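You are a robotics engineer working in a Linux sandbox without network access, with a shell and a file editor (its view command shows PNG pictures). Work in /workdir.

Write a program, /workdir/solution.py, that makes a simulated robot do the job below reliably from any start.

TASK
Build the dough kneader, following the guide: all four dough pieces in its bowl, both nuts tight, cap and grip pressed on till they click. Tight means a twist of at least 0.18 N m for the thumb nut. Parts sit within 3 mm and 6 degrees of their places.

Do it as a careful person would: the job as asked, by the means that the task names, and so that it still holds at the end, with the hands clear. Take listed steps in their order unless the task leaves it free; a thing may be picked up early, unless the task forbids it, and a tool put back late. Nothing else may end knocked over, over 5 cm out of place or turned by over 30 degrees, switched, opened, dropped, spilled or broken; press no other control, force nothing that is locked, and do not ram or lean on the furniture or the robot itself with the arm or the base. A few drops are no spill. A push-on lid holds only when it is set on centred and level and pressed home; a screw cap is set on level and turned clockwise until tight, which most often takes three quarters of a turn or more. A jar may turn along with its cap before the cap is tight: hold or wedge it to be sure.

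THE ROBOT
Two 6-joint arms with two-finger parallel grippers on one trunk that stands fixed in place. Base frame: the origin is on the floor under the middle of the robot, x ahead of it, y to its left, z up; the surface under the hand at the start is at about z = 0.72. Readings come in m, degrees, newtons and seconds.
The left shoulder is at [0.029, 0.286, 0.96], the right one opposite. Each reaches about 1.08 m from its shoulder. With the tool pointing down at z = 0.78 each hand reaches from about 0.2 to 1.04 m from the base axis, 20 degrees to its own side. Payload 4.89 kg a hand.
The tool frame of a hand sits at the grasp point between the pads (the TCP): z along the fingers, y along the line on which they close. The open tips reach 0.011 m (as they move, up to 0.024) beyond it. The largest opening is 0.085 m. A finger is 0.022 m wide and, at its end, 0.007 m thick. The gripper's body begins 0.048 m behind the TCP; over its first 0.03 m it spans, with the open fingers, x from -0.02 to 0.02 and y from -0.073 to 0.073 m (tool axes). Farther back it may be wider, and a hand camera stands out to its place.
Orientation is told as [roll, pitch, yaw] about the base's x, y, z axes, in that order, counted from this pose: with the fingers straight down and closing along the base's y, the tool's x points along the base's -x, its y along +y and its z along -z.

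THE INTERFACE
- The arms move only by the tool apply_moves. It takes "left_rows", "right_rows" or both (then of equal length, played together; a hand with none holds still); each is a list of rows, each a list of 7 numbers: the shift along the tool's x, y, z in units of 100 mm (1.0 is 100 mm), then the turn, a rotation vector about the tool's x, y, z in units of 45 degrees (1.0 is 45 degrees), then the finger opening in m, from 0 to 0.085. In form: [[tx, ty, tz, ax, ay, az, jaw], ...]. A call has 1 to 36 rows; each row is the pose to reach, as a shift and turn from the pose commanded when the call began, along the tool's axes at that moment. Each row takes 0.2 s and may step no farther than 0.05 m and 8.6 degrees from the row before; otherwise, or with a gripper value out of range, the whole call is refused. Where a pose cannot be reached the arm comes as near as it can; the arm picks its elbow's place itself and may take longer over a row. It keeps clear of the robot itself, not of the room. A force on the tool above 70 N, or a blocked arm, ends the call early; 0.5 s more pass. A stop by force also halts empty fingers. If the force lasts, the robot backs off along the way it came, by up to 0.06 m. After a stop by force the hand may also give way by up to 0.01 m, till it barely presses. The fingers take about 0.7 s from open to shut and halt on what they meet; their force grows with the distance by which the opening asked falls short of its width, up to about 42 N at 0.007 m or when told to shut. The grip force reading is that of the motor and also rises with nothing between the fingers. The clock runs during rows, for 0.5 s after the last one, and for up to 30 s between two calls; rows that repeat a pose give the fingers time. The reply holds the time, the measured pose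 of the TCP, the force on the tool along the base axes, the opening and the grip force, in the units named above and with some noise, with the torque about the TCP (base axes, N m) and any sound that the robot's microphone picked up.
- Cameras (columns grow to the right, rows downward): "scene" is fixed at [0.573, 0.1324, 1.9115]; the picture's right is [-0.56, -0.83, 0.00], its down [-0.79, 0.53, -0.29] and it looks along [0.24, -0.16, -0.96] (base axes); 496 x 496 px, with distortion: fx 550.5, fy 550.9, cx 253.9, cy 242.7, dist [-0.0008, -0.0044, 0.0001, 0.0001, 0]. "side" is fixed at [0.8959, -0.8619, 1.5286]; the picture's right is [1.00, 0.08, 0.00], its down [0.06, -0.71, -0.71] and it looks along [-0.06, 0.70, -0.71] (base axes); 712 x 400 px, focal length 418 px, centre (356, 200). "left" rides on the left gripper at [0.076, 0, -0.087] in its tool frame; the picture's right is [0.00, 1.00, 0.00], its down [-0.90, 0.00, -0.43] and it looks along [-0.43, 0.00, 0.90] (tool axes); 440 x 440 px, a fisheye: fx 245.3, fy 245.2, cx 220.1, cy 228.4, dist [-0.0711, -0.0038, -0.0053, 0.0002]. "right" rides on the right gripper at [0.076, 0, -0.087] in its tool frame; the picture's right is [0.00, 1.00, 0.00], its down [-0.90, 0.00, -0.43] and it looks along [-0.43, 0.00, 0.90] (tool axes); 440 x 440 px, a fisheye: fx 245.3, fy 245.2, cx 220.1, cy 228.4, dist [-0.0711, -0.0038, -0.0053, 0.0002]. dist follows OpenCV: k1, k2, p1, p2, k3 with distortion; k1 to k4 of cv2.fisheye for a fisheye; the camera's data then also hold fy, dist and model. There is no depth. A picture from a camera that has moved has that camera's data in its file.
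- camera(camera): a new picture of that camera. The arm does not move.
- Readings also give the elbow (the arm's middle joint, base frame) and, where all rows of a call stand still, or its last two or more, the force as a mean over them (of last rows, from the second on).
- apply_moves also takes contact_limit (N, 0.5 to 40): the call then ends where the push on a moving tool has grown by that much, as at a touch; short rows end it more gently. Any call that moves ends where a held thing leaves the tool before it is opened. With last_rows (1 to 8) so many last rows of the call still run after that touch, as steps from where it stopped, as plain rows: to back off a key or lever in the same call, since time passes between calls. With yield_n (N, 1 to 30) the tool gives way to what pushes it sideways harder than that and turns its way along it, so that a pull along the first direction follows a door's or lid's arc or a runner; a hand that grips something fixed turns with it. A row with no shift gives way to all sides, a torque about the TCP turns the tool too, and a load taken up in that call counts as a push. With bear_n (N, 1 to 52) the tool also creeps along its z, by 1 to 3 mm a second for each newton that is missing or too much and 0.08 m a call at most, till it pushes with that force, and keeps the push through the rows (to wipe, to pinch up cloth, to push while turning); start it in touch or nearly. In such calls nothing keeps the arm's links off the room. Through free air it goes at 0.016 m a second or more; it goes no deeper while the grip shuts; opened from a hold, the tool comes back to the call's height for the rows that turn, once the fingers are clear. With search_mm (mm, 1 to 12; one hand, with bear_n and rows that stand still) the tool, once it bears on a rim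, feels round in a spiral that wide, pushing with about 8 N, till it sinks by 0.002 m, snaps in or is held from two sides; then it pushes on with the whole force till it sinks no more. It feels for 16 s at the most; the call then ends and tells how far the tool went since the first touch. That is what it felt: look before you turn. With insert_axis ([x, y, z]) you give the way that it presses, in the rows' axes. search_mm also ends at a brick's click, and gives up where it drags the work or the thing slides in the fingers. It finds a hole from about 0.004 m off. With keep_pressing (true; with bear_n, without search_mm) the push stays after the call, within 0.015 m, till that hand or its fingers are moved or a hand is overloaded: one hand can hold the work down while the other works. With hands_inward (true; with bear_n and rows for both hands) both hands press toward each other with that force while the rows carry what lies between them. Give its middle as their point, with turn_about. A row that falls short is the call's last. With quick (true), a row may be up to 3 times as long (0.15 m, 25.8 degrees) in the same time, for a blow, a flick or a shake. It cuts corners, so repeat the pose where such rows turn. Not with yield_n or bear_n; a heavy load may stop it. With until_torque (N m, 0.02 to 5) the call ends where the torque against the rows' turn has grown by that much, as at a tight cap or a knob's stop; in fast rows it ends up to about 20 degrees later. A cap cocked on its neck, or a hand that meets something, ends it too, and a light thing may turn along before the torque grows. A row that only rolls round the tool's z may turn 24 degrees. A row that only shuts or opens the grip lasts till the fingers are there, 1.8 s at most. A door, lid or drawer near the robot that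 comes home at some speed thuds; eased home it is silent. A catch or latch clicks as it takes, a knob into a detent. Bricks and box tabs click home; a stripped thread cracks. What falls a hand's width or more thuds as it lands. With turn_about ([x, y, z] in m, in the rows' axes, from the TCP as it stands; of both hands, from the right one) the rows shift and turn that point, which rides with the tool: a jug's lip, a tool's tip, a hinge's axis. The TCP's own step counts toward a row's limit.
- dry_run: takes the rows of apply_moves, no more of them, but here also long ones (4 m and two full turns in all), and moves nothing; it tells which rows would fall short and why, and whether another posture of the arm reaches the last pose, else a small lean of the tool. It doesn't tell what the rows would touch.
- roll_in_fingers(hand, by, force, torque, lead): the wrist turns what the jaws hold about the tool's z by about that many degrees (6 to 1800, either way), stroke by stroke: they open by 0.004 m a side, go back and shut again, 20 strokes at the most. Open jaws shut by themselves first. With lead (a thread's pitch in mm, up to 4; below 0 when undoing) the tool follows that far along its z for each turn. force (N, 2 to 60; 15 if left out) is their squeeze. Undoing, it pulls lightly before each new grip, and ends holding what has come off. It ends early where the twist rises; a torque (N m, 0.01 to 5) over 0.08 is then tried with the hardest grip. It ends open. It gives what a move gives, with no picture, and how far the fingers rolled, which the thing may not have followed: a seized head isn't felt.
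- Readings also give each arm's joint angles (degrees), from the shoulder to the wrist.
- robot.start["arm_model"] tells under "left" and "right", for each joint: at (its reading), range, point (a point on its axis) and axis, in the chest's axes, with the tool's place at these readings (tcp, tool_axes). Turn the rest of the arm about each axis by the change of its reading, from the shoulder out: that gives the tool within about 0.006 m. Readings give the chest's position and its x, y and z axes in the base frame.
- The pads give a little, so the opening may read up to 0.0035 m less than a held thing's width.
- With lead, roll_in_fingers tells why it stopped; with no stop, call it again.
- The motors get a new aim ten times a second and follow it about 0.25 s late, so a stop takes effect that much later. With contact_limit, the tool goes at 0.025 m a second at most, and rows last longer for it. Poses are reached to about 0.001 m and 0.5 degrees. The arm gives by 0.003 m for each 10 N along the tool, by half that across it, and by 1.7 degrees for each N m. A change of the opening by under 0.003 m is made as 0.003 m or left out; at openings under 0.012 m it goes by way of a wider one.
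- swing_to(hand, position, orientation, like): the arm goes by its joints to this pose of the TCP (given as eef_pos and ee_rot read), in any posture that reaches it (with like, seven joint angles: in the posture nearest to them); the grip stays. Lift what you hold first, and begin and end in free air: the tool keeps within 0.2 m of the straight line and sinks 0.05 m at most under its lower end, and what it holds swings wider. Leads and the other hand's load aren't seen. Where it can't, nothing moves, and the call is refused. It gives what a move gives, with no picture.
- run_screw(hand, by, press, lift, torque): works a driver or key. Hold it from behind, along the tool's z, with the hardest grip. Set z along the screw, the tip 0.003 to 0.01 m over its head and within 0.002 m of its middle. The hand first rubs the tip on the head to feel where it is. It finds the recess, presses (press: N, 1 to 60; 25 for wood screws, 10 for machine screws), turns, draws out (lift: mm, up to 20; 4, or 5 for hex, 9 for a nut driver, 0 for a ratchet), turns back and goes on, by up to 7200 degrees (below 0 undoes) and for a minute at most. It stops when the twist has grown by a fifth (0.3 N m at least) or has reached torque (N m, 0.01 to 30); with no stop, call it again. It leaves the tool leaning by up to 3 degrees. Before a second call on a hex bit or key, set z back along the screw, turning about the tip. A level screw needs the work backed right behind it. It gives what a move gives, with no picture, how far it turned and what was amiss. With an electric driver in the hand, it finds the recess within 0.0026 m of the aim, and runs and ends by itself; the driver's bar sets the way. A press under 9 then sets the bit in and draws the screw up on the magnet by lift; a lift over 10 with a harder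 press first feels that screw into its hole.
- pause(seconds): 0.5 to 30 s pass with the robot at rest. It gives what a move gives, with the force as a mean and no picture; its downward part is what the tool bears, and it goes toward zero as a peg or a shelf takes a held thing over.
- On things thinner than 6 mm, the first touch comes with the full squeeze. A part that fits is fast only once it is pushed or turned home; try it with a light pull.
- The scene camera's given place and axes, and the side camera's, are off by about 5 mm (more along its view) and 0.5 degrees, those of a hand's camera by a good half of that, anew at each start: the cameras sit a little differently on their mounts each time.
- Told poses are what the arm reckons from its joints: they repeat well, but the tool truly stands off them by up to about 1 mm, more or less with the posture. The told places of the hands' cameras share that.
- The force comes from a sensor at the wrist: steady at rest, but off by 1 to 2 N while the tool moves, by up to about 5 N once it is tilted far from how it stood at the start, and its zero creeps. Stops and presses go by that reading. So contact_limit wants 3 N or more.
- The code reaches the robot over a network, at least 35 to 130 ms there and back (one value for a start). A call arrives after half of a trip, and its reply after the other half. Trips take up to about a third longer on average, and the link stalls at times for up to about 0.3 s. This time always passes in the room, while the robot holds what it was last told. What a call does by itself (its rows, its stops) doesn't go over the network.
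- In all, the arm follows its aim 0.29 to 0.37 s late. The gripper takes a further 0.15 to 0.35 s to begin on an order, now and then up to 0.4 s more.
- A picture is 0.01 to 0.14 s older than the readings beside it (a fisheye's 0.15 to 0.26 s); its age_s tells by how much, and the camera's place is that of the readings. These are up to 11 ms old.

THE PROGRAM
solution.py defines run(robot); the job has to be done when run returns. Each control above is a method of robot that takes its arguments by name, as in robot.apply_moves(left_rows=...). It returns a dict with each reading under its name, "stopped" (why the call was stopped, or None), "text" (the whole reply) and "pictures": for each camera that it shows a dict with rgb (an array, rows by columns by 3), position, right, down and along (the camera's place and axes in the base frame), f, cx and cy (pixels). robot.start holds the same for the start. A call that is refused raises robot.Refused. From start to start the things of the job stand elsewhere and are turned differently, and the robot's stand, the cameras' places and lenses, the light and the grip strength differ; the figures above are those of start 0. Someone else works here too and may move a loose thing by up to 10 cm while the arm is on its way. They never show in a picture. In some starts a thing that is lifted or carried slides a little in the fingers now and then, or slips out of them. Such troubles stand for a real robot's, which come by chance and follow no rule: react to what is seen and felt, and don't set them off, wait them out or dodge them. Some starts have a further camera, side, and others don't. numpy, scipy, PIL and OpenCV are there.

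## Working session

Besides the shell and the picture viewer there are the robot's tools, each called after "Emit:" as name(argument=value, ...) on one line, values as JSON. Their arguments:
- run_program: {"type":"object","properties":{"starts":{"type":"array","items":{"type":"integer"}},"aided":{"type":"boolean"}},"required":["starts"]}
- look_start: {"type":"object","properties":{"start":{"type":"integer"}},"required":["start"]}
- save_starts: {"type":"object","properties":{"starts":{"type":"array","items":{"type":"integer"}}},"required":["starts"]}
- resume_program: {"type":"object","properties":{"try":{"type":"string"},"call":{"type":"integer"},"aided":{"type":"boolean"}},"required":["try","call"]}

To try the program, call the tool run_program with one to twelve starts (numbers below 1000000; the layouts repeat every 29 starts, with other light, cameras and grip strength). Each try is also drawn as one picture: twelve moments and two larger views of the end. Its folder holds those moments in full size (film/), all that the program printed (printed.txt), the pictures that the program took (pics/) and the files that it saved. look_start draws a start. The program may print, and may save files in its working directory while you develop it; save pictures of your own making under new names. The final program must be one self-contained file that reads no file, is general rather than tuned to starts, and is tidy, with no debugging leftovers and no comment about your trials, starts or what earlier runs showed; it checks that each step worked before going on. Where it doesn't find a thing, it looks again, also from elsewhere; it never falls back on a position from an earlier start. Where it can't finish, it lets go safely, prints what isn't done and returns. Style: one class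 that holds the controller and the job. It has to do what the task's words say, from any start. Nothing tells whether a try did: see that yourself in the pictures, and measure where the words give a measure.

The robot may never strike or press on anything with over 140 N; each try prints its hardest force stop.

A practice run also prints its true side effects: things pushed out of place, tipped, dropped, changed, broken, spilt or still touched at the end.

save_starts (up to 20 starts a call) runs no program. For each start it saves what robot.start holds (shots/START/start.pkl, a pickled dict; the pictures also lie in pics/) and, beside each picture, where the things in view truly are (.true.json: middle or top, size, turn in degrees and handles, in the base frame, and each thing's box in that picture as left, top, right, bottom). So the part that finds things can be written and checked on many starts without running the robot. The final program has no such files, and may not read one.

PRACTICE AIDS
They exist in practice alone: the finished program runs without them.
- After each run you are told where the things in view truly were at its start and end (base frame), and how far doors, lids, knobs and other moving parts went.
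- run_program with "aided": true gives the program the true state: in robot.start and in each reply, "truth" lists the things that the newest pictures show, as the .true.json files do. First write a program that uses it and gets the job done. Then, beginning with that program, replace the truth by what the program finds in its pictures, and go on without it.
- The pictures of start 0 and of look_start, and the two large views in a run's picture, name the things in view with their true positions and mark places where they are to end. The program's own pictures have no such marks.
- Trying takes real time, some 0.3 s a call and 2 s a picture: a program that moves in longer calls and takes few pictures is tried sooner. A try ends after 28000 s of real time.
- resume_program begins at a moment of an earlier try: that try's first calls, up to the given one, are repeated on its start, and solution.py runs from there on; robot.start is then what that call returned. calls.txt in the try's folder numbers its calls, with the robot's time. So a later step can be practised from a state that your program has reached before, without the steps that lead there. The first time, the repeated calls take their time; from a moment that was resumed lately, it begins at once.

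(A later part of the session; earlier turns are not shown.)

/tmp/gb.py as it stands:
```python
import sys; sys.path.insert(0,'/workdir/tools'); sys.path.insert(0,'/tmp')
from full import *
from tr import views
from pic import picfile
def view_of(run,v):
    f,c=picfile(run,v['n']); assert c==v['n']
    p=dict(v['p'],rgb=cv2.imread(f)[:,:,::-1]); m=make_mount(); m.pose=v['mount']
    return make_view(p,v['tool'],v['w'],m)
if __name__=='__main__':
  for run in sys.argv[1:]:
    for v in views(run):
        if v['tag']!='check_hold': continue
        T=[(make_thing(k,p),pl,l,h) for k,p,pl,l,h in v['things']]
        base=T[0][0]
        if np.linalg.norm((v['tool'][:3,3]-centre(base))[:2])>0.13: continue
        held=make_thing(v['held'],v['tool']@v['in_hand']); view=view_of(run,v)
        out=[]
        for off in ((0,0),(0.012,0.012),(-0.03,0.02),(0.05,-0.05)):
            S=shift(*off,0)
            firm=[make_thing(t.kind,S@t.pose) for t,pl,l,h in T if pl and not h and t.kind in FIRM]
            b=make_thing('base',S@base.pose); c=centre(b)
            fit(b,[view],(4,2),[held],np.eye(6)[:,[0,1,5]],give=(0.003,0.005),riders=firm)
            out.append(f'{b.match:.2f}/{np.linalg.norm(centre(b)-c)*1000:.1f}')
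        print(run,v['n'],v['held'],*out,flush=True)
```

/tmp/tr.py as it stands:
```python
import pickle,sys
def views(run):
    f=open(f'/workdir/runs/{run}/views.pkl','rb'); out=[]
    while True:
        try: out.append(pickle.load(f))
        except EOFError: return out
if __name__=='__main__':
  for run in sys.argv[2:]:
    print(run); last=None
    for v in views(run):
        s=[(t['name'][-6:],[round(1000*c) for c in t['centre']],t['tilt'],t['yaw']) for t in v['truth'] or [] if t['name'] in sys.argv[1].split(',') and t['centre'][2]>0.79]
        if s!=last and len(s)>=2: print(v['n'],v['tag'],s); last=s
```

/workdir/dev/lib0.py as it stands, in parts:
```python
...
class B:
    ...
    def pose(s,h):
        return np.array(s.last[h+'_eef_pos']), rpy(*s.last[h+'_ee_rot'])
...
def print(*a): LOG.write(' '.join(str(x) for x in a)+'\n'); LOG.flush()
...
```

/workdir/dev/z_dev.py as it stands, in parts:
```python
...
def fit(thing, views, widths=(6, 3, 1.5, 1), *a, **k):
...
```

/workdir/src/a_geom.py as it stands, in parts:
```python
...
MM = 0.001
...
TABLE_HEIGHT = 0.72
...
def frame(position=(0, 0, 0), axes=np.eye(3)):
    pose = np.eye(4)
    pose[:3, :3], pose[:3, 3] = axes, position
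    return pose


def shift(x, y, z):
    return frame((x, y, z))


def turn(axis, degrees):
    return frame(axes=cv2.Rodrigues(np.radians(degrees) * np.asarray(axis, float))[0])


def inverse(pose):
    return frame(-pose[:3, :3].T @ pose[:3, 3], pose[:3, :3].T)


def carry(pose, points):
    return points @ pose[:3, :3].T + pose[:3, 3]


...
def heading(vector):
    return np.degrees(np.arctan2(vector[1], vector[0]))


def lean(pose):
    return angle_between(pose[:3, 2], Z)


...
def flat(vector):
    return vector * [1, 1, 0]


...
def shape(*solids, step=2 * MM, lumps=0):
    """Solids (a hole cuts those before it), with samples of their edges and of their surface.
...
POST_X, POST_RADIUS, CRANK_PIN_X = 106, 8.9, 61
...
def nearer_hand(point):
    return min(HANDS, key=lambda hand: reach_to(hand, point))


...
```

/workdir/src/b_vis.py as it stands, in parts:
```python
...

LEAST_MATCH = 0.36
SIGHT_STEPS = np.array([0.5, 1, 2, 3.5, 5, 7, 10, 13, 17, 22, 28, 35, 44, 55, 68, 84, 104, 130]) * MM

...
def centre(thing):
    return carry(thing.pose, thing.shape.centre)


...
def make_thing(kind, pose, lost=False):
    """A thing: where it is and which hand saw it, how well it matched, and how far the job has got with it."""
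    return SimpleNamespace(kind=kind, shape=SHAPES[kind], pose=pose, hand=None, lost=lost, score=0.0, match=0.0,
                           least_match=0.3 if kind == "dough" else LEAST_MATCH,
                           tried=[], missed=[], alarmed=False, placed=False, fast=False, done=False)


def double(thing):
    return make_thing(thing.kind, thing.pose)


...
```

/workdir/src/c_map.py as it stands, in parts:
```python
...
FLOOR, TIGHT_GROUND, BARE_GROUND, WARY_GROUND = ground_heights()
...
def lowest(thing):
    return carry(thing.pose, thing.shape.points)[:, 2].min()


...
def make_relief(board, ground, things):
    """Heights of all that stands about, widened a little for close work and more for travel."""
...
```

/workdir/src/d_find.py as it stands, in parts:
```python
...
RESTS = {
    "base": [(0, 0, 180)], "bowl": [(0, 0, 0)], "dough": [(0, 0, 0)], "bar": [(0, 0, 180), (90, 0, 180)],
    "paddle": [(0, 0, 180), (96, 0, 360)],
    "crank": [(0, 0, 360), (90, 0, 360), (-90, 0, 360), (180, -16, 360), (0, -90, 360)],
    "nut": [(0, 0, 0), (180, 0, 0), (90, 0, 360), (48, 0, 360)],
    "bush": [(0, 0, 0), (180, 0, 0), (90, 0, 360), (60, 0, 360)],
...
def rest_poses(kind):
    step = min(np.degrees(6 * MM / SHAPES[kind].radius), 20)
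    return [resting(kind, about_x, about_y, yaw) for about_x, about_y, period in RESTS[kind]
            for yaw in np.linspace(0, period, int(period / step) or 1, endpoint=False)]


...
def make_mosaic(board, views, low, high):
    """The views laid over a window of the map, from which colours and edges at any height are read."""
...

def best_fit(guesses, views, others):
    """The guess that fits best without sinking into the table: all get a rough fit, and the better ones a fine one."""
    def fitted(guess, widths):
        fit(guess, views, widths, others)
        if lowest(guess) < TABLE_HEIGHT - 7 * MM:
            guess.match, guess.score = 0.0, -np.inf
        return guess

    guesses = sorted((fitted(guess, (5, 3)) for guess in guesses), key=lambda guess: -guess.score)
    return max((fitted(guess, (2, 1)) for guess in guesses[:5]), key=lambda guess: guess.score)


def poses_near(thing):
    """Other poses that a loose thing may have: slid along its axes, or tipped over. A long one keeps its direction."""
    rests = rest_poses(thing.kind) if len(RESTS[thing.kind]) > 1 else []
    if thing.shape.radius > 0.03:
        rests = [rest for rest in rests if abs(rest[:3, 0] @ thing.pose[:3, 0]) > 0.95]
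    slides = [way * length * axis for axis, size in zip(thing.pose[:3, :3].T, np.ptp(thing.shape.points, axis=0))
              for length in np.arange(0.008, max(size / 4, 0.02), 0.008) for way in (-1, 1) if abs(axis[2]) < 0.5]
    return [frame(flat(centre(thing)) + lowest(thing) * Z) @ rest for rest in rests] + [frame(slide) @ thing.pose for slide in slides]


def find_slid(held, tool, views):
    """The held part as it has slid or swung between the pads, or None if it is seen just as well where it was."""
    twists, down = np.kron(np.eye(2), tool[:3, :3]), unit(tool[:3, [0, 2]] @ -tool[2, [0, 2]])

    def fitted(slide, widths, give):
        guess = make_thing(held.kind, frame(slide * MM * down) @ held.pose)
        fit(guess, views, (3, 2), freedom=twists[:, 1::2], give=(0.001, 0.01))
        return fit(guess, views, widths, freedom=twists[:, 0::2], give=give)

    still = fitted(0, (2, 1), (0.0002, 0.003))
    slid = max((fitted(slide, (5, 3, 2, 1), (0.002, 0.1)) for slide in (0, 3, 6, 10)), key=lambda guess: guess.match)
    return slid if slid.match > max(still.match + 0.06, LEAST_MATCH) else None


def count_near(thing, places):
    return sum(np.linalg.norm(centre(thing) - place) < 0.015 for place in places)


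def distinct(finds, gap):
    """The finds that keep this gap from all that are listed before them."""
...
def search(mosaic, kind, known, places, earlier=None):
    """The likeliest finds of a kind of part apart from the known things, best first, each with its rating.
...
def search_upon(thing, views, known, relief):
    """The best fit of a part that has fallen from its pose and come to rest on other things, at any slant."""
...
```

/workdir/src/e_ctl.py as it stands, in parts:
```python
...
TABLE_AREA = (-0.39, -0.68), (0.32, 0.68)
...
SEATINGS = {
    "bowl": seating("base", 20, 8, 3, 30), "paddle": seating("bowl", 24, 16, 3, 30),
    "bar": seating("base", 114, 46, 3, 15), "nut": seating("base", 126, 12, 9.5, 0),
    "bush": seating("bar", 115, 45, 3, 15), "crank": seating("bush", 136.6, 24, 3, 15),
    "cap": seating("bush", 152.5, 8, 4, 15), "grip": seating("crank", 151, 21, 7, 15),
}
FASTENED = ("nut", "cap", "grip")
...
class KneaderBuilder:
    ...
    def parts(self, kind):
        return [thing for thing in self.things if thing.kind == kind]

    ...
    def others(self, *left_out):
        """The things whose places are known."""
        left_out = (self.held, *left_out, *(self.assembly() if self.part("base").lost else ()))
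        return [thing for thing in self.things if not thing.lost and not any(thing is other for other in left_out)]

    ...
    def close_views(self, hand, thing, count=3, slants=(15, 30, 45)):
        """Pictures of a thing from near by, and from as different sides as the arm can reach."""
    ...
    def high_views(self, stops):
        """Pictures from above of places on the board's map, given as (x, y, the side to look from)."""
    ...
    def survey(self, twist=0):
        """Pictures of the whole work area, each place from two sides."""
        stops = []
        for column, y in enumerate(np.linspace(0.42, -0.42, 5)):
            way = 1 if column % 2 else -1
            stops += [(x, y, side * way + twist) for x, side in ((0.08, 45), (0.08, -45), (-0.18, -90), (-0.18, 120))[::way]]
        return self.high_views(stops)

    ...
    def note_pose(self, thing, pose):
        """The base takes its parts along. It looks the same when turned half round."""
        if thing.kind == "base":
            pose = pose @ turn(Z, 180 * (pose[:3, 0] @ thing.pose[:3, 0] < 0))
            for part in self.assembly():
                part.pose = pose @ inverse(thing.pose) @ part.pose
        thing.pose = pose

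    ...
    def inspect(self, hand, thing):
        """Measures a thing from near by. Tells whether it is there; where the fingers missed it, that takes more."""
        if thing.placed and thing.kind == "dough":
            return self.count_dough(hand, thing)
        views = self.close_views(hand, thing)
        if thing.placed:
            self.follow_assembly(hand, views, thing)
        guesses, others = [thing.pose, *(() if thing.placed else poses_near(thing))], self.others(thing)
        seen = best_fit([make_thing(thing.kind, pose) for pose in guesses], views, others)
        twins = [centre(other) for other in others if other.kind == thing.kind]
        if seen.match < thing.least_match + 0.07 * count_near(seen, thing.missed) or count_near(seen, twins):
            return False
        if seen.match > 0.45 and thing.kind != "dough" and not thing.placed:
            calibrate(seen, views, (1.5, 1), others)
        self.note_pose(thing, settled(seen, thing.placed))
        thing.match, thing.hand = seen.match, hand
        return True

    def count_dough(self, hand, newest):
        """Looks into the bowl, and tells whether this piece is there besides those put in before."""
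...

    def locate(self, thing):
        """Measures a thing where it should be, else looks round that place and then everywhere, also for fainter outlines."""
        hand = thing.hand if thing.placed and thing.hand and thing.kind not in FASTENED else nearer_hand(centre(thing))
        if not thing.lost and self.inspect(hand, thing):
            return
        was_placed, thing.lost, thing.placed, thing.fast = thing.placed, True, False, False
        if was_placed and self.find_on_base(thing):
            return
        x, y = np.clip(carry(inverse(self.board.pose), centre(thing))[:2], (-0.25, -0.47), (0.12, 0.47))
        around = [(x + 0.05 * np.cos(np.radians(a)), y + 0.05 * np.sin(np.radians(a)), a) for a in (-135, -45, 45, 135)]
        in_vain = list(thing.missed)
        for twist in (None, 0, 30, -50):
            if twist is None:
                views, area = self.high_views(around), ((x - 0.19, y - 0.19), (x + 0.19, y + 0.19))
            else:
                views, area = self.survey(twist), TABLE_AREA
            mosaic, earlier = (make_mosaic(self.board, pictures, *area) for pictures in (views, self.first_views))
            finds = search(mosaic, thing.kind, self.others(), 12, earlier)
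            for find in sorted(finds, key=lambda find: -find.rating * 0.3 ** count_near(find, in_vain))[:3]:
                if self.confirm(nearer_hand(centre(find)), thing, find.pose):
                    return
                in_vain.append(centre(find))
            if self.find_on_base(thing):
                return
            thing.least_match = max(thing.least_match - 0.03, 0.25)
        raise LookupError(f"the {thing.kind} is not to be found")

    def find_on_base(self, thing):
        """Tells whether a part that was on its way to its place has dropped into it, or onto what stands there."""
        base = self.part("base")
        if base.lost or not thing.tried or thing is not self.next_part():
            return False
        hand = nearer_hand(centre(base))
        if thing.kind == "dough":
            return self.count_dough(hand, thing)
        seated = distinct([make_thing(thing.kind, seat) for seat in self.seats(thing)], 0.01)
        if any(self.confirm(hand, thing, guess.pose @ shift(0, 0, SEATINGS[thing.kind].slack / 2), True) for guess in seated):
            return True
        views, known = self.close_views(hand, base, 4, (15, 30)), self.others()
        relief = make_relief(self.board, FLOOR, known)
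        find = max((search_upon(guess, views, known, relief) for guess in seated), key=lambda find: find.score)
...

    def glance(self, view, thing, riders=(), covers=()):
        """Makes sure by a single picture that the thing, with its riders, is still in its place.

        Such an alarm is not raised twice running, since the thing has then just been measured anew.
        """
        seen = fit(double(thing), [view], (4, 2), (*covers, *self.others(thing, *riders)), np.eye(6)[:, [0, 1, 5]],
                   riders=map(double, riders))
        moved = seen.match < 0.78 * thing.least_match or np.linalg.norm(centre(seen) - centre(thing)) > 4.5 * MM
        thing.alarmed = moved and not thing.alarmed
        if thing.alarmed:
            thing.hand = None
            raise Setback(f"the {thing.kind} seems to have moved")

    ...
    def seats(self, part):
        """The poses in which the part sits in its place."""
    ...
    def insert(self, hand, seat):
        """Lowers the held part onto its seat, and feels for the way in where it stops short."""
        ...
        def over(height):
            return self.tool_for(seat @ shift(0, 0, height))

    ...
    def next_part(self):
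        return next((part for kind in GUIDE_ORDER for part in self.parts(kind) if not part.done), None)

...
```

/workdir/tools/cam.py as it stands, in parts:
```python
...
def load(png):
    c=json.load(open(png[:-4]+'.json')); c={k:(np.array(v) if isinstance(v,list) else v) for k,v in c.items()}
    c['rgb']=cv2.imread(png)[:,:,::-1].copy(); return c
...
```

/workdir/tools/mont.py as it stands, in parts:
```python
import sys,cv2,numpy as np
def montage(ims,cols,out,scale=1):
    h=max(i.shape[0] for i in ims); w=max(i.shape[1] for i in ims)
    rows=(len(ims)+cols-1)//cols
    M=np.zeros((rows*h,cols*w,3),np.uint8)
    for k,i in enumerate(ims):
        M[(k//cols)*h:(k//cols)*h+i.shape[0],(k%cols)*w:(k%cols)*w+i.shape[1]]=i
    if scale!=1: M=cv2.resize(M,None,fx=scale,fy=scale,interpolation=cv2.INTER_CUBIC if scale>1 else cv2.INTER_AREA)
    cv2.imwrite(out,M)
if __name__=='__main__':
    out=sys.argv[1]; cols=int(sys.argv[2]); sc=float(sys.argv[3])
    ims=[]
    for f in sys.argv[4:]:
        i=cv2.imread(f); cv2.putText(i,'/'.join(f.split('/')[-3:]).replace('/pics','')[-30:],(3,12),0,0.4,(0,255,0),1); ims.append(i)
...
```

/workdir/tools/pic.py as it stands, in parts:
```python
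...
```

```bash
cd /workdir && grep -n "\.match\b" src/e_ctl.py | cut -c1-150 && python - <<'E'
p='src/d_find.py'; s=open(p).read()
old="""    return [frame(flat(centre(thing)) + lowest(thing) * Z) @ rest for rest in rests] + [frame(slide) @ thing.pose for slide in slides]
"""
new="""    bulk = thing.shape.cloud.mean(0)
    tipped = [frame(flat(carry(thing.pose, bulk) - carry(rest, bulk)) + lowest(thing) * Z) @ rest for rest in rests]
    return tipped + [frame(slide) @ thing.pose for slide in slides]
"""
assert old in s
open(p,'w').write(s.replace(old,new))
p='src/b_vis.py'; s=open(p).read()
s=s.replace("LEAST_MATCH = 0.36\n","FAINT_MATCH, LEAST_MATCH, SURE_MATCH = 0.3, 0.36, 0.42\n").replace('least_match=0.3 if kind','least_match=FAINT_MATCH if kind')
open(p,'w').write(s)
p='src/e_ctl.py'; s=open(p).read()
a=s.index('    def locate(self, thing):'); b=s.index('    def glance(')
new='''    def locate(self, thing):
        """Measures a thing where it should be, else looks round that place, on the base, and then everywhere.

        A faint outline is only taken for the thing once no clear one has turned up.
        """
        hand = thing.hand if thing.placed and thing.hand and thing.kind not in FASTENED else nearer_hand(centre(thing))
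        if not thing.lost and self.inspect(hand, thing):
            return
        was_placed, thing.lost, thing.placed, thing.fast = thing.placed, True, False, False
        if was_placed and self.find_on_base(thing):
            return
        x, y = np.clip(carry(inverse(self.board.pose), centre(thing))[:2], (-0.25, -0.47), (0.12, 0.47))
        around = [(x + 0.05 * np.cos(np.radians(a)), y + 0.05 * np.sin(np.radians(a)), a) for a in (-135, -45, 45, 135)]
        looks = []
        for twist, least in ((None, SURE_MATCH), (0, SURE_MATCH), (30, thing.least_match), (-50, FAINT_MATCH)):
            if twist is None:
                views, area = self.high_views(around), ((x - 0.19, y - 0.19), (x + 0.19, y + 0.19))
            else:
                views, area = self.survey(twist), TABLE_AREA
            mosaic, earlier = (make_mosaic(self.board, pictures, *area) for pictures in (views, self.first_views))
            finds = search(mosaic, thing.kind, self.others(), 12, earlier)
            in_vain = thing.missed + [place for place, match in looks if match < least]
            thing.least_match = min(thing.least_match, least)
            for find in sorted(finds, key=lambda find: -find.rating * 0.3 ** count_near(find, in_vain))[:3]:
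                if self.confirm(nearer_hand(centre(find)), thing, find.pose, least=least):
                    return
                looks.append((centre(find), thing.match))
            if self.find_on_base(thing):
                return
        raise LookupError(f"the {thing.kind} is not to be found")

    def find_on_base(self, thing):
        """Tells whether a part that was on its way to its place has dropped into it, or onto what stands there."""
        base = self.part("base")
        if base.lost or thing is not self.next_part() or not any(twin.tried for twin in self.parts(thing.kind)):
            return False
        hand = nearer_hand(centre(base))
        if thing.kind == "dough":
            return self.count_dough(hand, thing)
        seated = distinct([make_thing(thing.kind, seat) for seat in self.seats(thing)], 0.01)
        if any(self.confirm(hand, thing, guess.pose @ shift(0, 0, SEATINGS[thing.kind].slack / 2), True) for guess in seated):
            return True
        views, known = self.close_views(hand, base, 4, (15, 30)), self.others()
        relief = make_relief(self.board, FLOOR, known)
        find = max((search_upon(guess, views, known, relief) for guess in seated), key=lambda find: find.score)
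        return find.match > SURE_MATCH and self.confirm(hand, thing, find.pose)

    def confirm(self, hand, thing, pose, placed=False, least=0):
        """Tells whether a lost thing is seen in this pose from near by."""
        self.note_pose(thing, pose)
        thing.lost, thing.placed = False, placed
        if not self.inspect(hand, thing) or thing.match < least:
            thing.lost, thing.placed = True, False
        return not thing.lost

'''
s=s[:a]+new+s[b:]
old='''        if seen.match < thing.least_match + 0.07 * count_near(seen, thing.missed) or count_near(seen, twins):
            return False
'''
new='''        thing.match = 0 if count_near(seen, twins) else seen.match - 0.07 * count_near(seen, thing.missed)
        if thing.match < thing.least_match:
            return False
'''
assert old in s
s=s.replace(old,new).replace("        thing.match, thing.hand = seen.match, hand\n","        thing.hand = hand\n")
open(p,'w').write(s)
E
cat tools/mk.py; cat > /tmp/ds_r.py <<'E'
import sys; sys.path.insert(0,'/tmp')
from gb import *
D=pickle.load(open('/tmp/ds.pkl','rb')); ch=0
for e in D:
    if e['d']>0.03 or e['kind'] in('base','bowl','dough','bar'): continue
    ws=[view_of(e['run'],v) for v in e['views']]; known=[make_thing(*k) for k in e['known']]
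    part=make_thing(e['kind'],e['guess'])
    seen=best_fit([make_thing(part.kind,p) for p in [part.pose,*poses_near(part)]],ws,known)
    d=min(np.linalg.norm(x['centre']-centre(seen)) for v in e['views'] for x in v['truth'] if part.kind in x['name'])
    if abs(d-e['d'])>0.0005 or abs(seen.match-e['match'])>0.02: print(e['run'],e['n'],e['kind'],f"{e['match']:.2f} {e['d']*1000:.1f} -> {seen.match:.2f} {d*1000:.1f} lean {lean(seen.pose):.0f}")
E
OMP_NUM_THREADS=1 python /tmp/ds_r.py
```

```text
270:                thing.match, thing.lost = find.match, False
285:        if seen.match < LEAST_MATCH:
293:            if seen.match > LEAST_MATCH:
306:        if seen.match < thing.least_match + 0.07 * count_near(seen, thing.missed) or count_near(seen, twins):
308:        if seen.match > 0.45 and thing.kind != "dough" and not thing.placed:
311:        thing.match, thing.hand = seen.match, hand
323:        finds = [find for find in finds if find.match > (0.4 if newest.placed else 0.5)]
379:        return find.match > thing.least_match + 0.08 and self.confirm(hand, thing, find.pose)
396:        moved = seen.match < 0.78 * thing.least_match or np.linalg.norm(centre(seen) - centre(thing)) > 4.5 * MM
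"""mk.py RUN CALL [extra.py]: solution.py that resumes from the state saved at that call."""
import sys,pickle,base64,glob
run,call=sys.argv[1],int(sys.argv[2])
f=open(f'/workdir/runs/{run}/states.pkl','rb'); S=None
while True:
    try: s=pickle.load(f)
    except EOFError: break
    if s[0]['n']==call: S=s
assert S
src=''.join(open(p).read() for p in sorted(glob.glob('/workdir/src/*.py')))+open('/workdir/dev/z_dev.py').read()
src=src.replace('RESUME = None','RESUME = '+repr(base64.b64encode(pickle.dumps(S)).decode()))
for e in sys.argv[3:]: src+='\n\n'+open(e).read()
open('/workdir/solution.py','w').write(src); compile(src,'s','exec'); print('ok')
036_start149 699 bush 0.22 7.2 -> 0.24 12.6 lean 84
036_start149 912 crank 0.51 2.2 -> 0.42 2.1 lean 0
037_start175 537 crank 0.07 8.1 -> 0.09 23.7 lean 157
037_start175 577 crank 0.43 5.8 -> 0.45 19.7 lean 99
037_start175 853 crank 0.48 21.6 -> 0.47 3.6 lean 86
```

```bash
cd /workdir && cat > /tmp/ds_k.py <<'E'
import sys; sys.path.insert(0,'/tmp')
from gb import *
D=pickle.load(open('/tmp/ds.pkl','rb'))
mid=frame(np.array([30.5,0,7.05])*MM)
for e in D:
    if e['d']>0.03 or e['kind']!='crank' or e['match']<0.3: continue
    ws=[view_of(e['run'],v) for v in e['views']]; known=[make_thing(*k) for k in e['known']]
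    tr=[x for v in e['views'] for x in v['truth'] if 'crank' in x['name']][0]
    part=make_thing(e['kind'],e['guess'])
    seen=best_fit([make_thing(part.kind,p) for p in [part.pose,*poses_near(part)]],ws,known)
    o=[]
    for ax in (0*X,X,Y,Z):
        t=fit(make_thing('crank',seen.pose@mid@turn(ax,180)@inverse(mid)),ws,(2,1),known)
        ok=np.linalg.norm(centre(t)-tr['centre'])<0.008 and abs((heading(t.pose[:3,0])-tr['yaw']+180)%360-180)<20 and abs(lean(t.pose)-tr['tilt'])<20
        o.append(f"{'*' if ok else ' '}{t.match:.2f}/{t.score:4.0f}")
    print(e['run'][4:],e['n'],f"tilt {tr['tilt']:3}",*o)
E
OMP_NUM_THREADS=1 python /tmp/ds_k.py
```

```text
start147 693 tilt   8 *0.54/ 428  0.55/ 393  0.51/ 342  0.45/ 302
start147 716 tilt   0 *0.50/ 374  0.50/ 337  0.45/ 274  0.41/ 237
start149 888 tilt   0 *0.52/ 414  0.52/ 370  0.47/ 308  0.43/ 272
start149 912 tilt   0  0.42/ 256  0.46/ 287  0.52/ 367 *0.51/ 407
start149 932 tilt   0 *0.51/ 399  0.51/ 347  0.46/ 283  0.42/ 249
start175 552 tilt   0 *0.50/ 382  0.52/ 361  0.47/ 298  0.42/ 262
start175 577 tilt  90  0.45/ 235 *0.43/ 236  0.40/ 203  0.43/ 226
start175 639 tilt  90 *0.46/ 307  0.49/ 302  0.45/ 266  0.42/ 246
start175 655 tilt  90 *0.44/ 245  0.46/ 240  0.43/ 224  0.41/ 208
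start175 670 tilt  90  0.46/ 244 *0.45/ 267  0.39/ 185  0.41/ 201
start175 676 tilt  90  0.45/ 226 *0.45/ 249  0.38/ 166  0.40/ 185
start175 729 tilt  90 *0.47/ 313  0.50/ 318  0.46/ 279  0.43/ 261
start175 744 tilt  90  0.33/ 106  0.35/ 119  0.33/ 107  0.31/  75
start175 751 tilt  90  0.41/ 198 *0.41/ 219  0.35/ 146  0.37/ 158
start175 758 tilt  90  0.48/ 252 *0.47/ 271  0.41/ 203  0.44/ 226
start175 764 tilt  90  0.49/ 266 *0.48/ 287  0.42/ 211  0.44/ 230
start175 817 tilt  90 *0.46/ 305  0.50/ 314  0.45/ 276  0.43/ 257
start175 832 tilt  90 *0.36/ 141  0.41/ 182  0.34/ 111  0.33/ 101
start175 839 tilt  90  0.40/ 158 *0.40/ 181  0.35/ 118  0.36/ 126
start175 846 tilt  90  0.46/ 257 *0.45/ 279  0.39/ 195  0.41/ 219
start175 853 tilt  90 *0.47/ 288  0.48/ 267  0.43/ 230  0.41/ 213
start175 906 tilt  90 *0.47/ 320  0.50/ 317  0.46/ 283  0.44/ 266
start175 921 tilt  90  0.45/ 234 *0.45/ 257  0.38/ 175  0.40/ 194
start175 927 tilt  90  0.44/ 210 *0.44/ 234  0.38/ 159  0.39/ 170
start175 934 tilt  90  0.47/ 272 *0.45/ 282  0.40/ 211  0.42/ 230
start153 760 tilt   0 *0.61/ 524  0.61/ 475  0.56/ 410  0.50/ 365
start153 784 tilt  90 *0.54/ 395  0.48/ 321  0.46/ 294  0.48/ 310
start153 818 tilt   0 *0.51/ 384  0.52/ 353  0.48/ 293  0.42/ 248
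start183 90 tilt   0 *0.52/ 375  0.53/ 340  0.48/ 288  0.43/ 258
```

```bash
cd /workdir && python - <<'E'
p='src/d_find.py'; s=open(p).read()
a=s.index('def poses_near(thing):'); b=s.index('def find_slid(')
new='''def poses_slid(thing):
    return [frame(way * length * axis) @ thing.pose
            for axis, size in zip(thing.pose[:3, :3].T, np.ptp(thing.shape.points, axis=0)) if abs(axis[2]) < 0.5
            for length in np.arange(0.008, max(size / 4, 0.02), 0.008) for way in (-1, 1)]


def poses_tipped(thing):
    """The other ways in which a thing may rest with its bulk in the same place. A long one keeps its direction."""
    rests, bulk = rest_poses(thing.kind) if len(RESTS[thing.kind]) > 1 else [], thing.shape.cloud.mean(0)
    if thing.shape.radius > 0.03:
        rests = [rest for rest in rests if abs(rest[:3, 0] @ thing.pose[:3, 0]) > 0.95]
    return [frame(flat(carry(thing.pose, bulk) - carry(rest, bulk)) + lowest(thing) * Z) @ rest for rest in rests]


def find_loose(thing, views, others):
    """The best fit of a thing that may have slid or tipped over. How it rests is tried again once its place is known."""
    for moves in ((poses_slid, poses_tipped), (poses_tipped,)):
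        poses = [thing.pose, *(pose for move in moves for pose in move(thing))]
        thing = best_fit([make_thing(thing.kind, pose) for pose in poses], views, others)
    return thing


'''
open(p,'w').write(s[:a]+new+s[b:])
p='src/e_ctl.py'; s=open(p).read()
old='''        guesses, others = [thing.pose, *(() if thing.placed else poses_near(thing))], self.others(thing)
        seen = best_fit([make_thing(thing.kind, pose) for pose in guesses], views, others)
'''
new='''        others = self.others(thing)
        seen = best_fit([double(thing)], views, others) if thing.placed else find_loose(thing, views, others)
'''
assert old in s
open(p,'w').write(s.replace(old,new))
E
cat > /tmp/ds_r.py <<'E'
import sys; sys.path.insert(0,'/tmp')
from gb import *
D=pickle.load(open('/tmp/ds.pkl','rb')); T=0
for e in D[int(sys.argv[1])::2]:
    if e['d']>0.03 or e['kind'] in('base','bowl'): continue
    ws=[view_of(e['run'],v) for v in e['views']]; known=[make_thing(*k) for k in e['known']]
    part=make_thing(e['kind'],e['guess']); t0=time.time()
    seen=find_loose(part,ws,known); T+=time.time()-t0
    tr=min((x for v in e['views'] for x in v['truth'] if part.kind in x['name']),key=lambda x:np.linalg.norm(x['centre']-centre(seen)))
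    d=np.linalg.norm(tr['centre']-centre(seen)); dy=abs((heading(seen.pose[:3,0])-tr['yaw']+180)%360-180)
    if abs(d-e['d'])>0.0007 or abs(seen.match-e['match'])>0.02 or (part.kind!='dough' and abs(lean(seen.pose)-tr['tilt'])>6) or (part.kind=='crank' and dy>10): print(e['run'],e['n'],e['kind'],f"{e['match']:.2f} {e['d']*1000:.1f} -> {seen.match:.2f} {d*1000:.1f} lean {lean(seen.pose):.0f} tilt {tr['tilt']} dyaw {dy:.0f}")
print(T)
E
export OMP_NUM_THREADS=1; python /tmp/ds_r.py 0 > /tmp/r0.txt & python /tmp/ds_r.py 1 > /tmp/r1.txt; wait; sort /tmp/r0.txt /tmp/r1.txt
```

```text
036_start149 508 nut 0.31 9.6 -> 0.33 6.8 lean 162 tilt 0 dyaw 14
036_start149 596 nut 0.26 4.8 -> 0.63 2.3 lean 90 tilt 90 dyaw 180
036_start149 699 bush 0.22 7.2 -> 0.24 12.7 lean 84 tilt 0 dyaw 158
036_start149 912 crank 0.51 2.2 -> 0.41 2.1 lean 0 tilt 0 dyaw 180
036_start153 804 crank 0.29 14.3 -> 0.29 14.2 lean 100 tilt 0 dyaw 0
037_start175 537 crank 0.07 8.1 -> 0.10 22.0 lean 160 tilt 0 dyaw 156
037_start175 577 crank 0.43 5.8 -> 0.46 4.1 lean 90 tilt 90 dyaw 1
037_start175 639 crank 0.46 5.5 -> 0.47 5.6 lean 83 tilt 90 dyaw 0
037_start175 655 crank 0.43 5.4 -> 0.44 5.4 lean 82 tilt 90 dyaw 0
037_start175 729 crank 0.47 5.5 -> 0.47 5.5 lean 83 tilt 90 dyaw 0
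037_start175 744 crank 0.33 11.7 -> 0.40 5.6 lean 81 tilt 90 dyaw 0
037_start175 817 crank 0.46 5.6 -> 0.46 5.6 lean 83 tilt 90 dyaw 0
037_start175 832 crank 0.35 7.2 -> 0.44 3.4 lean 90 tilt 90 dyaw 0
037_start175 853 crank 0.48 21.6 -> 0.47 3.6 lean 86 tilt 90 dyaw 0
037_start175 906 crank 0.47 5.8 -> 0.47 5.8 lean 84 tilt 90 dyaw 0
037_start181 385 bar 0.54 1.6 -> 0.54 1.6 lean 0 tilt 180 dyaw 180
037_start181 405 bar 0.70 1.5 -> 0.70 1.5 lean 1 tilt 180 dyaw 180
037_start183 456 dough 0.28 25.6 -> 0.00 25.2 lean 46 tilt 180 dyaw 164
134.3677728176117
134.64639401435852
```

```bash
cd /workdir && cat > /tmp/ds_g.py <<'E'
import sys; sys.path.insert(0,'/tmp')
from gb import *
D=pickle.load(open('/tmp/ds.pkl','rb'))
for r,n in (('149',912),('175',670)):
    e=[e for e in D if e['run'].endswith(r) and e['n']==n][0]
    ws=[view_of(e['run'],v) for v in e['views']]; known=[make_thing(*k) for k in e['known']]
    tr=[x for v in e['views'] for x in v['truth'] if 'crank' in x['name']][0]
    part=make_thing('crank',e['guess']); seen=find_loose(part,ws,known); out=[]
    for p in [seen.pose,*poses_tipped(seen)]:
        g=fit(make_thing('crank',p),ws,(5,3),known); s=g.score; m=g.match; lo=lowest(g); fit(g,ws,(2,1),known)
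        out.append((s,f"rough {s:.0f} {m:.2f} low {lo*1000:.0f} fine {g.score:.0f} {g.match:.2f} lean {lean(g.pose):.0f} yaw {heading(g.pose[:3,0]):.0f} d {np.linalg.norm(centre(g)-tr['centre'])*1000:.1f}"))
    print(r,n,tr['yaw'],tr['tilt'],len(out))
    for s,t in sorted(out,reverse=True)[:14]: print('  ',t)
E
OMP_NUM_THREADS=1 python /tmp/ds_g.py
```

```text
149 912 177.0 0 36
   rough 377 0.49 low 731 fine 255 0.41 lean 0 yaw -3 d 2.1
   rough 376 0.49 low 731 fine 255 0.41 lean 0 yaw -3 d 2.1
   rough 376 0.49 low 731 fine 255 0.41 lean 0 yaw -3 d 2.1
   rough 242 0.41 low 730 fine 118 0.33 lean 0 yaw 177 d 7.5
   rough 239 0.41 low 728 fine 78 0.30 lean 3 yaw 179 d 6.9
   rough 225 0.40 low 731 fine 123 0.33 lean 0 yaw 177 d 7.2
   rough 201 0.38 low 731 fine 217 0.39 lean 1 yaw -2 d 2.0
   rough 161 0.35 low 730 fine 15 0.26 lean 4 yaw -5 d 2.8
   rough 124 0.34 low 728 fine -96 0.18 lean 166 yaw -1 d 8.2
   rough 117 0.33 low 728 fine -52 0.21 lean 155 yaw -9 d 7.8
   rough 102 0.32 low 729 fine -120 0.17 lean 7 yaw 9 d 3.7
   rough 80 0.30 low 728 fine -108 0.18 lean 7 yaw -175 d 7.4
   rough 74 0.30 low 731 fine -119 0.17 lean 86 yaw -1 d 9.9
   rough 62 0.29 low 726 fine -122 0.16 lean 165 yaw 178 d 12.7
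175 670 -150.0 90 36
   rough 361 0.56 low 732 fine 241 0.45 lean 91 yaw -150 d 22.1
   rough 359 0.55 low 732 fine 241 0.45 lean 91 yaw -150 d 22.1
   rough 359 0.55 low 731 fine 242 0.46 lean 91 yaw -150 d 22.1
   rough 347 0.54 low 731 fine 236 0.45 lean 91 yaw -150 d 22.1
   rough 286 0.48 low 731 fine 191 0.40 lean 91 yaw 30 d 22.1
   rough 281 0.47 low 729 fine 193 0.40 lean 90 yaw 30 d 22.1
   rough 279 0.47 low 731 fine 197 0.41 lean 90 yaw 30 d 22.1
   rough 270 0.46 low 730 fine 188 0.40 lean 95 yaw -151 d 3.3
   rough 262 0.48 low 731 fine 245 0.46 lean 91 yaw -150 d 22.0
   rough 243 0.44 low 730 fine 198 0.40 lean 95 yaw -151 d 3.3
   rough 174 0.39 low 729 fine -59 0.20 lean 94 yaw -139 d 8.1
   rough 169 0.39 low 730 fine 65 0.30 lean 96 yaw 29 d 7.0
   rough 162 0.38 low 730 fine -34 0.22 lean 94 yaw -136 d 9.2
   rough 161 0.38 low 731 fine 62 0.30 lean 89 yaw 31 d 22.6
```

```bash
cd /workdir && python - <<'E'
p='src/d_find.py'; s=open(p).read()
a=s.index('def best_fit('); b=s.index('def find_slid(')
new='''def best_fit(guesses, views, others, rough=(5, 3)):
    """The guess that fits best without sinking into the table: all get a rough fit, and the better ones a fine one."""
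    def fitted(guess, widths):
        fit(guess, views, widths, others)
        if lowest(guess) < TABLE_HEIGHT - 7 * MM:
            guess.match, guess.score = 0.0, -np.inf
        return guess

    guesses = sorted((fitted(guess, rough) for guess in guesses), key=lambda guess: -guess.score)
    return max((fitted(guess, (2, 1)) for guess in guesses[:5]), key=lambda guess: guess.score)


def poses_near(thing):
    """Other poses that a loose thing may have: slid along its axes, or tipped over. A long one keeps its direction."""
    rests = rest_poses(thing.kind) if len(RESTS[thing.kind]) > 1 else []
    if thing.shape.radius > 0.03:
        rests = [rest for rest in rests if abs(rest[:3, 0] @ thing.pose[:3, 0]) > 0.95]
    slides = [way * length * axis for axis, size in zip(thing.pose[:3, :3].T, np.ptp(thing.shape.points, axis=0))
              for length in np.arange(0.008, max(size / 4, 0.02), 0.008) for way in (-1, 1) if abs(axis[2]) < 0.5]
    return [frame(flat(centre(thing)) + lowest(thing) * Z) @ rest for rest in rests] + [frame(slide) @ thing.pose for slide in slides]


def find_loose(thing, views, others):
    """The best fit of a loose thing near its pose. Only its pin and its hole tell the crank's ends and faces apart."""
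    best = best_fit([make_thing(thing.kind, pose) for pose in (thing.pose, *poses_near(thing))], views, others)
    if thing.kind != "crank":
        return best
    middle = shift(CRANK_PIN_X / 2 * MM, 0, 7.05 * MM)
    turned = [best.pose @ middle @ turn(axis, 180) @ inverse(middle) for axis in (0 * X, X, Y, Z)]
    return best_fit([make_thing("crank", pose) for pose in turned], views, others, rough=(3,))


'''
open(p,'w').write(s[:a]+new+s[b:])
E
export OMP_NUM_THREADS=1; sed -i "s/in('base','bowl'): continue/!='crank': continue/" /tmp/ds_r.py; python /tmp/ds_r.py 0 > /tmp/r0.txt & python /tmp/ds_r.py 1 > /tmp/r1.txt; wait; sort /tmp/r0.txt /tmp/r1.txt
```

```text
036_start153 804 crank 0.29 14.3 -> 0.29 14.2 lean 100 tilt 0 dyaw 0
037_start175 537 crank 0.07 8.1 -> 0.07 8.1 lean 3 tilt 0 dyaw 32
037_start175 577 crank 0.43 5.8 -> 0.45 19.7 lean 99 tilt 90 dyaw 0
037_start175 639 crank 0.46 5.5 -> 0.47 5.6 lean 83 tilt 90 dyaw 0
037_start175 655 crank 0.43 5.4 -> 0.43 5.4 lean 82 tilt 90 dyaw 0
037_start175 670 crank 0.44 22.2 -> 0.45 3.2 lean 89 tilt 90 dyaw 0
037_start175 676 crank 0.45 22.1 -> 0.45 2.9 lean 89 tilt 90 dyaw 0
037_start175 729 crank 0.47 5.5 -> 0.50 20.3 lean 97 tilt 90 dyaw 0
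037_start175 744 crank 0.33 11.7 -> 0.35 21.9 lean 100 tilt 90 dyaw 2
037_start175 751 crank 0.41 22.6 -> 0.41 4.2 lean 90 tilt 90 dyaw 0
037_start175 758 crank 0.48 22.2 -> 0.47 3.2 lean 88 tilt 90 dyaw 0
037_start175 764 crank 0.49 22.2 -> 0.48 3.2 lean 89 tilt 90 dyaw 0
037_start175 817 crank 0.46 5.6 -> 0.50 20.2 lean 97 tilt 90 dyaw 0
037_start175 832 crank 0.35 7.2 -> 0.45 21.9 lean 90 tilt 90 dyaw 0
037_start175 839 crank 0.40 23.1 -> 0.41 2.0 lean 92 tilt 90 dyaw 0
037_start175 846 crank 0.46 21.3 -> 0.45 3.8 lean 86 tilt 90 dyaw 0
037_start175 853 crank 0.48 21.6 -> 0.47 3.6 lean 86 tilt 90 dyaw 0
037_start175 906 crank 0.47 5.8 -> 0.47 5.8 lean 84 tilt 90 dyaw 0
037_start175 921 crank 0.45 22.2 -> 0.45 3.1 lean 89 tilt 90 dyaw 0
037_start175 927 crank 0.44 22.2 -> 0.44 2.8 lean 89 tilt 90 dyaw 0
037_start175 934 crank 0.46 21.3 -> 0.45 4.0 lean 86 tilt 90 dyaw 0
18.09861135482788
19.103418350219727
```

```bash
cd /workdir && python tools/mk.py 037_start179 457
```

```text
ok
```

Emit:
resume_program(try="037_start179", call=457, aided=true)

```text
start 179: the program ran to its end; ended at 1878 s after 328 calls; force stops 0; side effects: none; picture: runs/038_start179/film.png
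truly, at the start (base frame, m): kneader base middle [0.815, -0.122, 0.798], turned -176.0 degrees; kneader bowl middle [0.882, 0.105, 0.769], turned -90.0 degrees; dough paddle middle [0.917, -0.375, 0.797], turned -90.0 degrees; dough piece middle [0.771, 0.234, 0.745], turned -63.0 degrees; dough piece middle [0.646, 0.26, 0.74], turned -67.0 degrees; dough piece middle [0.724, 0.078, 0.745], turned -101.0 degrees; dough piece middle [0.597, -0.07, 0.736], turned 37.0 degrees; cross bar middle [0.822, -0.44, 0.735], turned -90.0 degrees; brass bush middle [0.637, -0.464, 0.734], turned 25.0 degrees; crank arm middle [0.669, -0.293, 0.747], turned 44.0 degrees; thumb nut middle [0.989, -0.595, 0.733], turned 50.0 degrees; thumb nut middle [0.918, -0.606, 0.733], turned 173.0 degrees; red cap middle [0.733, -0.512, 0.736], turned -110.0 degrees; wooden grip middle [0.906, 0.23, 0.741], turned -8.0 degrees
truly, at the end (base frame, m): kneader base middle [0.78, -0.121, 0.798], turned -174.0 degrees; kneader bowl middle [0.78, -0.123, 0.789], turned -100.0 degrees; dough paddle middle [0.78, -0.123, 0.821], turned 7.0 degrees; dough piece middle [0.758, -0.156, 0.769], turned -1.0 degrees; dough piece middle [0.755, -0.101, 0.769], turned -100.0 degrees; dough piece middle [0.802, -0.096, 0.769], turned -18.0 degrees; dough piece middle [0.812, -0.145, 0.769], turned -30.0 degrees; cross bar middle [0.779, -0.121, 0.849], turned 6.0 degrees; brass bush middle [0.637, -0.464, 0.734], turned 25.0 degrees; crank arm middle [0.669, -0.293, 0.747], turned 44.0 degrees; thumb nut middle [0.888, -0.154, 0.758], turned 110.0 degrees; thumb nut middle [0.918, -0.606, 0.733], turned 173.0 degrees; red cap middle [0.733, -0.512, 0.736], turned -110.0 degrees; wooden grip middle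 [0.906, 0.224, 0.741], turned -84.0 degrees; napkin middle [0.612, 0.438, 0.72], its own corners [[0.478, 0.575, 0.721], [0.474, 0.315, 0.721], [0.737, 0.307, 0.721], [0.741, 0.567, 0.722]], 100% lying open; kitchen scale tare button middle [0.225, -0.739, 0.779], slid to -0.0 (shut 0.0, open 0.002)
truly, parts that move: kitchen scale tare button slides from 0 (shut) to 2 (open) mm: -0 at the start, -0 to -0 on the way, -0 at the end
Not done: nut, nut, bush, crank, cap, grip (the nut is not to be found).
```

```bash
cd /workdir; grep -v "fit \|found" runs/038_start179/log.txt | cut -c1-150 | head -50
```

```text
== find_parts  call 457 t 1070 cpu 0 pics 0
== set_up_base  call 457 t 1070 cpu 0 pics 0
  > locate base
   views till # 463
  inspect right base  True 0.43 at [777.3 -120.4 800.4] lean 0.5 yaw 6 | minus truth [-2.7 0.6 2.4] tilt 0 yaw -174.0
== advance nut call 463 t 1082 cpu 2 pics 3
  > locate nut
   high views till # 471
   views till # 477
  inspect right nut  False 0.33 at [990.7 -96.6 741.9] lean 105.2 yaw -90 | minus truth [102.7 57.4 -16.1] tilt 0 yaw 110.0
   views till # 483
  inspect right nut  False 0.28 at [991.2 -137.1 740.1] lean 105.8 yaw -90 | minus truth [103.2 16.9 -17.9] tilt 0 yaw 110.0
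   views till # 489
  inspect right nut  False 0.32 at [994.0 -56.2 734.9] lean 103.1 yaw -99 | minus truth [106.0 97.8 -23.1] tilt 0 yaw 110.0
  > find_on_base nut
   views till # 495
  > follow_assembly right nut
  inspect right nut placed False 0.08 at [672.5 -130.8 869.3] lean 0.1 yaw 6 | minus truth [-215.5 23.2 111.3] tilt 0 yaw 110.0
   views till # 501
  > follow_assembly right nut
  inspect right nut placed False 0.14 at [882.5 -110.7 871.3] lean 0.4 yaw 6 | minus truth [-5.5 43.3 113.3] tilt 0 yaw 110.0
   views till # 509
  upon nut 0.31 15 [755.6 -97.6 787.4] lean 15
  upon nut 0.40 51 [1015.8 -205.0 752.8] lean 42
   high views till # 559
   views till # 566
  inspect left nut  False 0.24 at [695.5 506.7 735.7] lean 36.6 yaw -163 | minus truth [-192.5 660.7 -22.3] tilt 0 yaw 110.0
   views till # 572
  inspect left nut  False 0.20 at [553.0 320.8 732.0] lean 95.3 yaw -179 | minus truth [-335.0 474.8 -26.0] tilt 0 yaw 110.0
   views till # 578
  inspect left nut  False 0.29 at [647.2 510.4 734.1] lean 96.9 yaw 87 | minus truth [-240.8 664.4 -23.9] tilt 0 yaw 110.0
  > find_on_base nut
   views till # 585
  > follow_assembly right nut
  inspect right nut placed False 0.09 at [670.7 -131.2 870.5] lean 0.2 yaw 6 | minus truth [-217.3 22.8 112.5] tilt 0 yaw 110.0
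   views till # 591
  > follow_assembly right nut
  inspect right nut placed False 0.14 at [881.6 -109.9 868.6] lean 0.5 yaw 6 | minus truth [-6.4 44.1 110.6] tilt 0 yaw 110.0
   views till # 599
  upon nut 0.35 22 [763.2 -153.4 780.3] lean 2
  upon nut 0.38 45 [1017.9 -200.2 752.5] lean 128
   high views till # 648
   views till # 655
  inspect left nut  False 0.27 at [615.3 445.0 730.3] lean 47.6 yaw 168 | minus truth [-272.7 599.0 -27.7] tilt 0 yaw 110.0
   views till # 661
  inspect left nut  False 0.23 at [500.7 386.9 728.3] lean 62.0 yaw -87 | minus truth [-387.3 540.9 -29.7] tilt 0 yaw 110.0
   views till # 667
  inspect left nut  False 0.24 at [500.4 412.9 730.5] lean 55.5 yaw -85 | minus truth [-387.6 566.9 -27.5] tilt 0 yaw 110.0
  > find_on_base nut
   views till # 674
```

```bash
cd /workdir && cat /tmp/../workdir/tools/pic.py | head -30; ls runs/038_start179/pics | head -5; python tools/pic.py 4 1 038_start179:503,505,507,509,465,467,469,471
```

```text
import sys,glob,cv2
sys.path.insert(0,'/workdir/tools')
from mont import montage
def picfile(run,call):
    calls=[int(l.split()[0]) for l in open(f'/workdir/runs/{run}/calls.txt') if l.split()[-1]=='camera']
    files=sorted((f for f in glob.glob(f'/workdir/runs/{run}/pics/*.png') if not f.split('/')[-1].startswith('000')),key=lambda f:int(f.split('/')[-1].split('_')[0]))
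    calls=calls[-len(files):]
    k=max(i for i,c in enumerate(calls) if c<=call)
    return files[k],calls[k]
if __name__=='__main__':
    ims=[]
    for a in sys.argv[3:]:
        run,cs=a.split(':')
        for c in cs.split(','):
            f,c=picfile(run,int(c)); i=cv2.imread(f); cv2.putText(i,f'{run} #{c}',(3,14),0,0.5,(0,255,0),1); ims.append(i)
    montage(ims,int(sys.argv[1]),'/workdir/v/a.png',float(sys.argv[2]))
511_right.json
511_right.png
513_right.json
513_right.png
515_right.json
```

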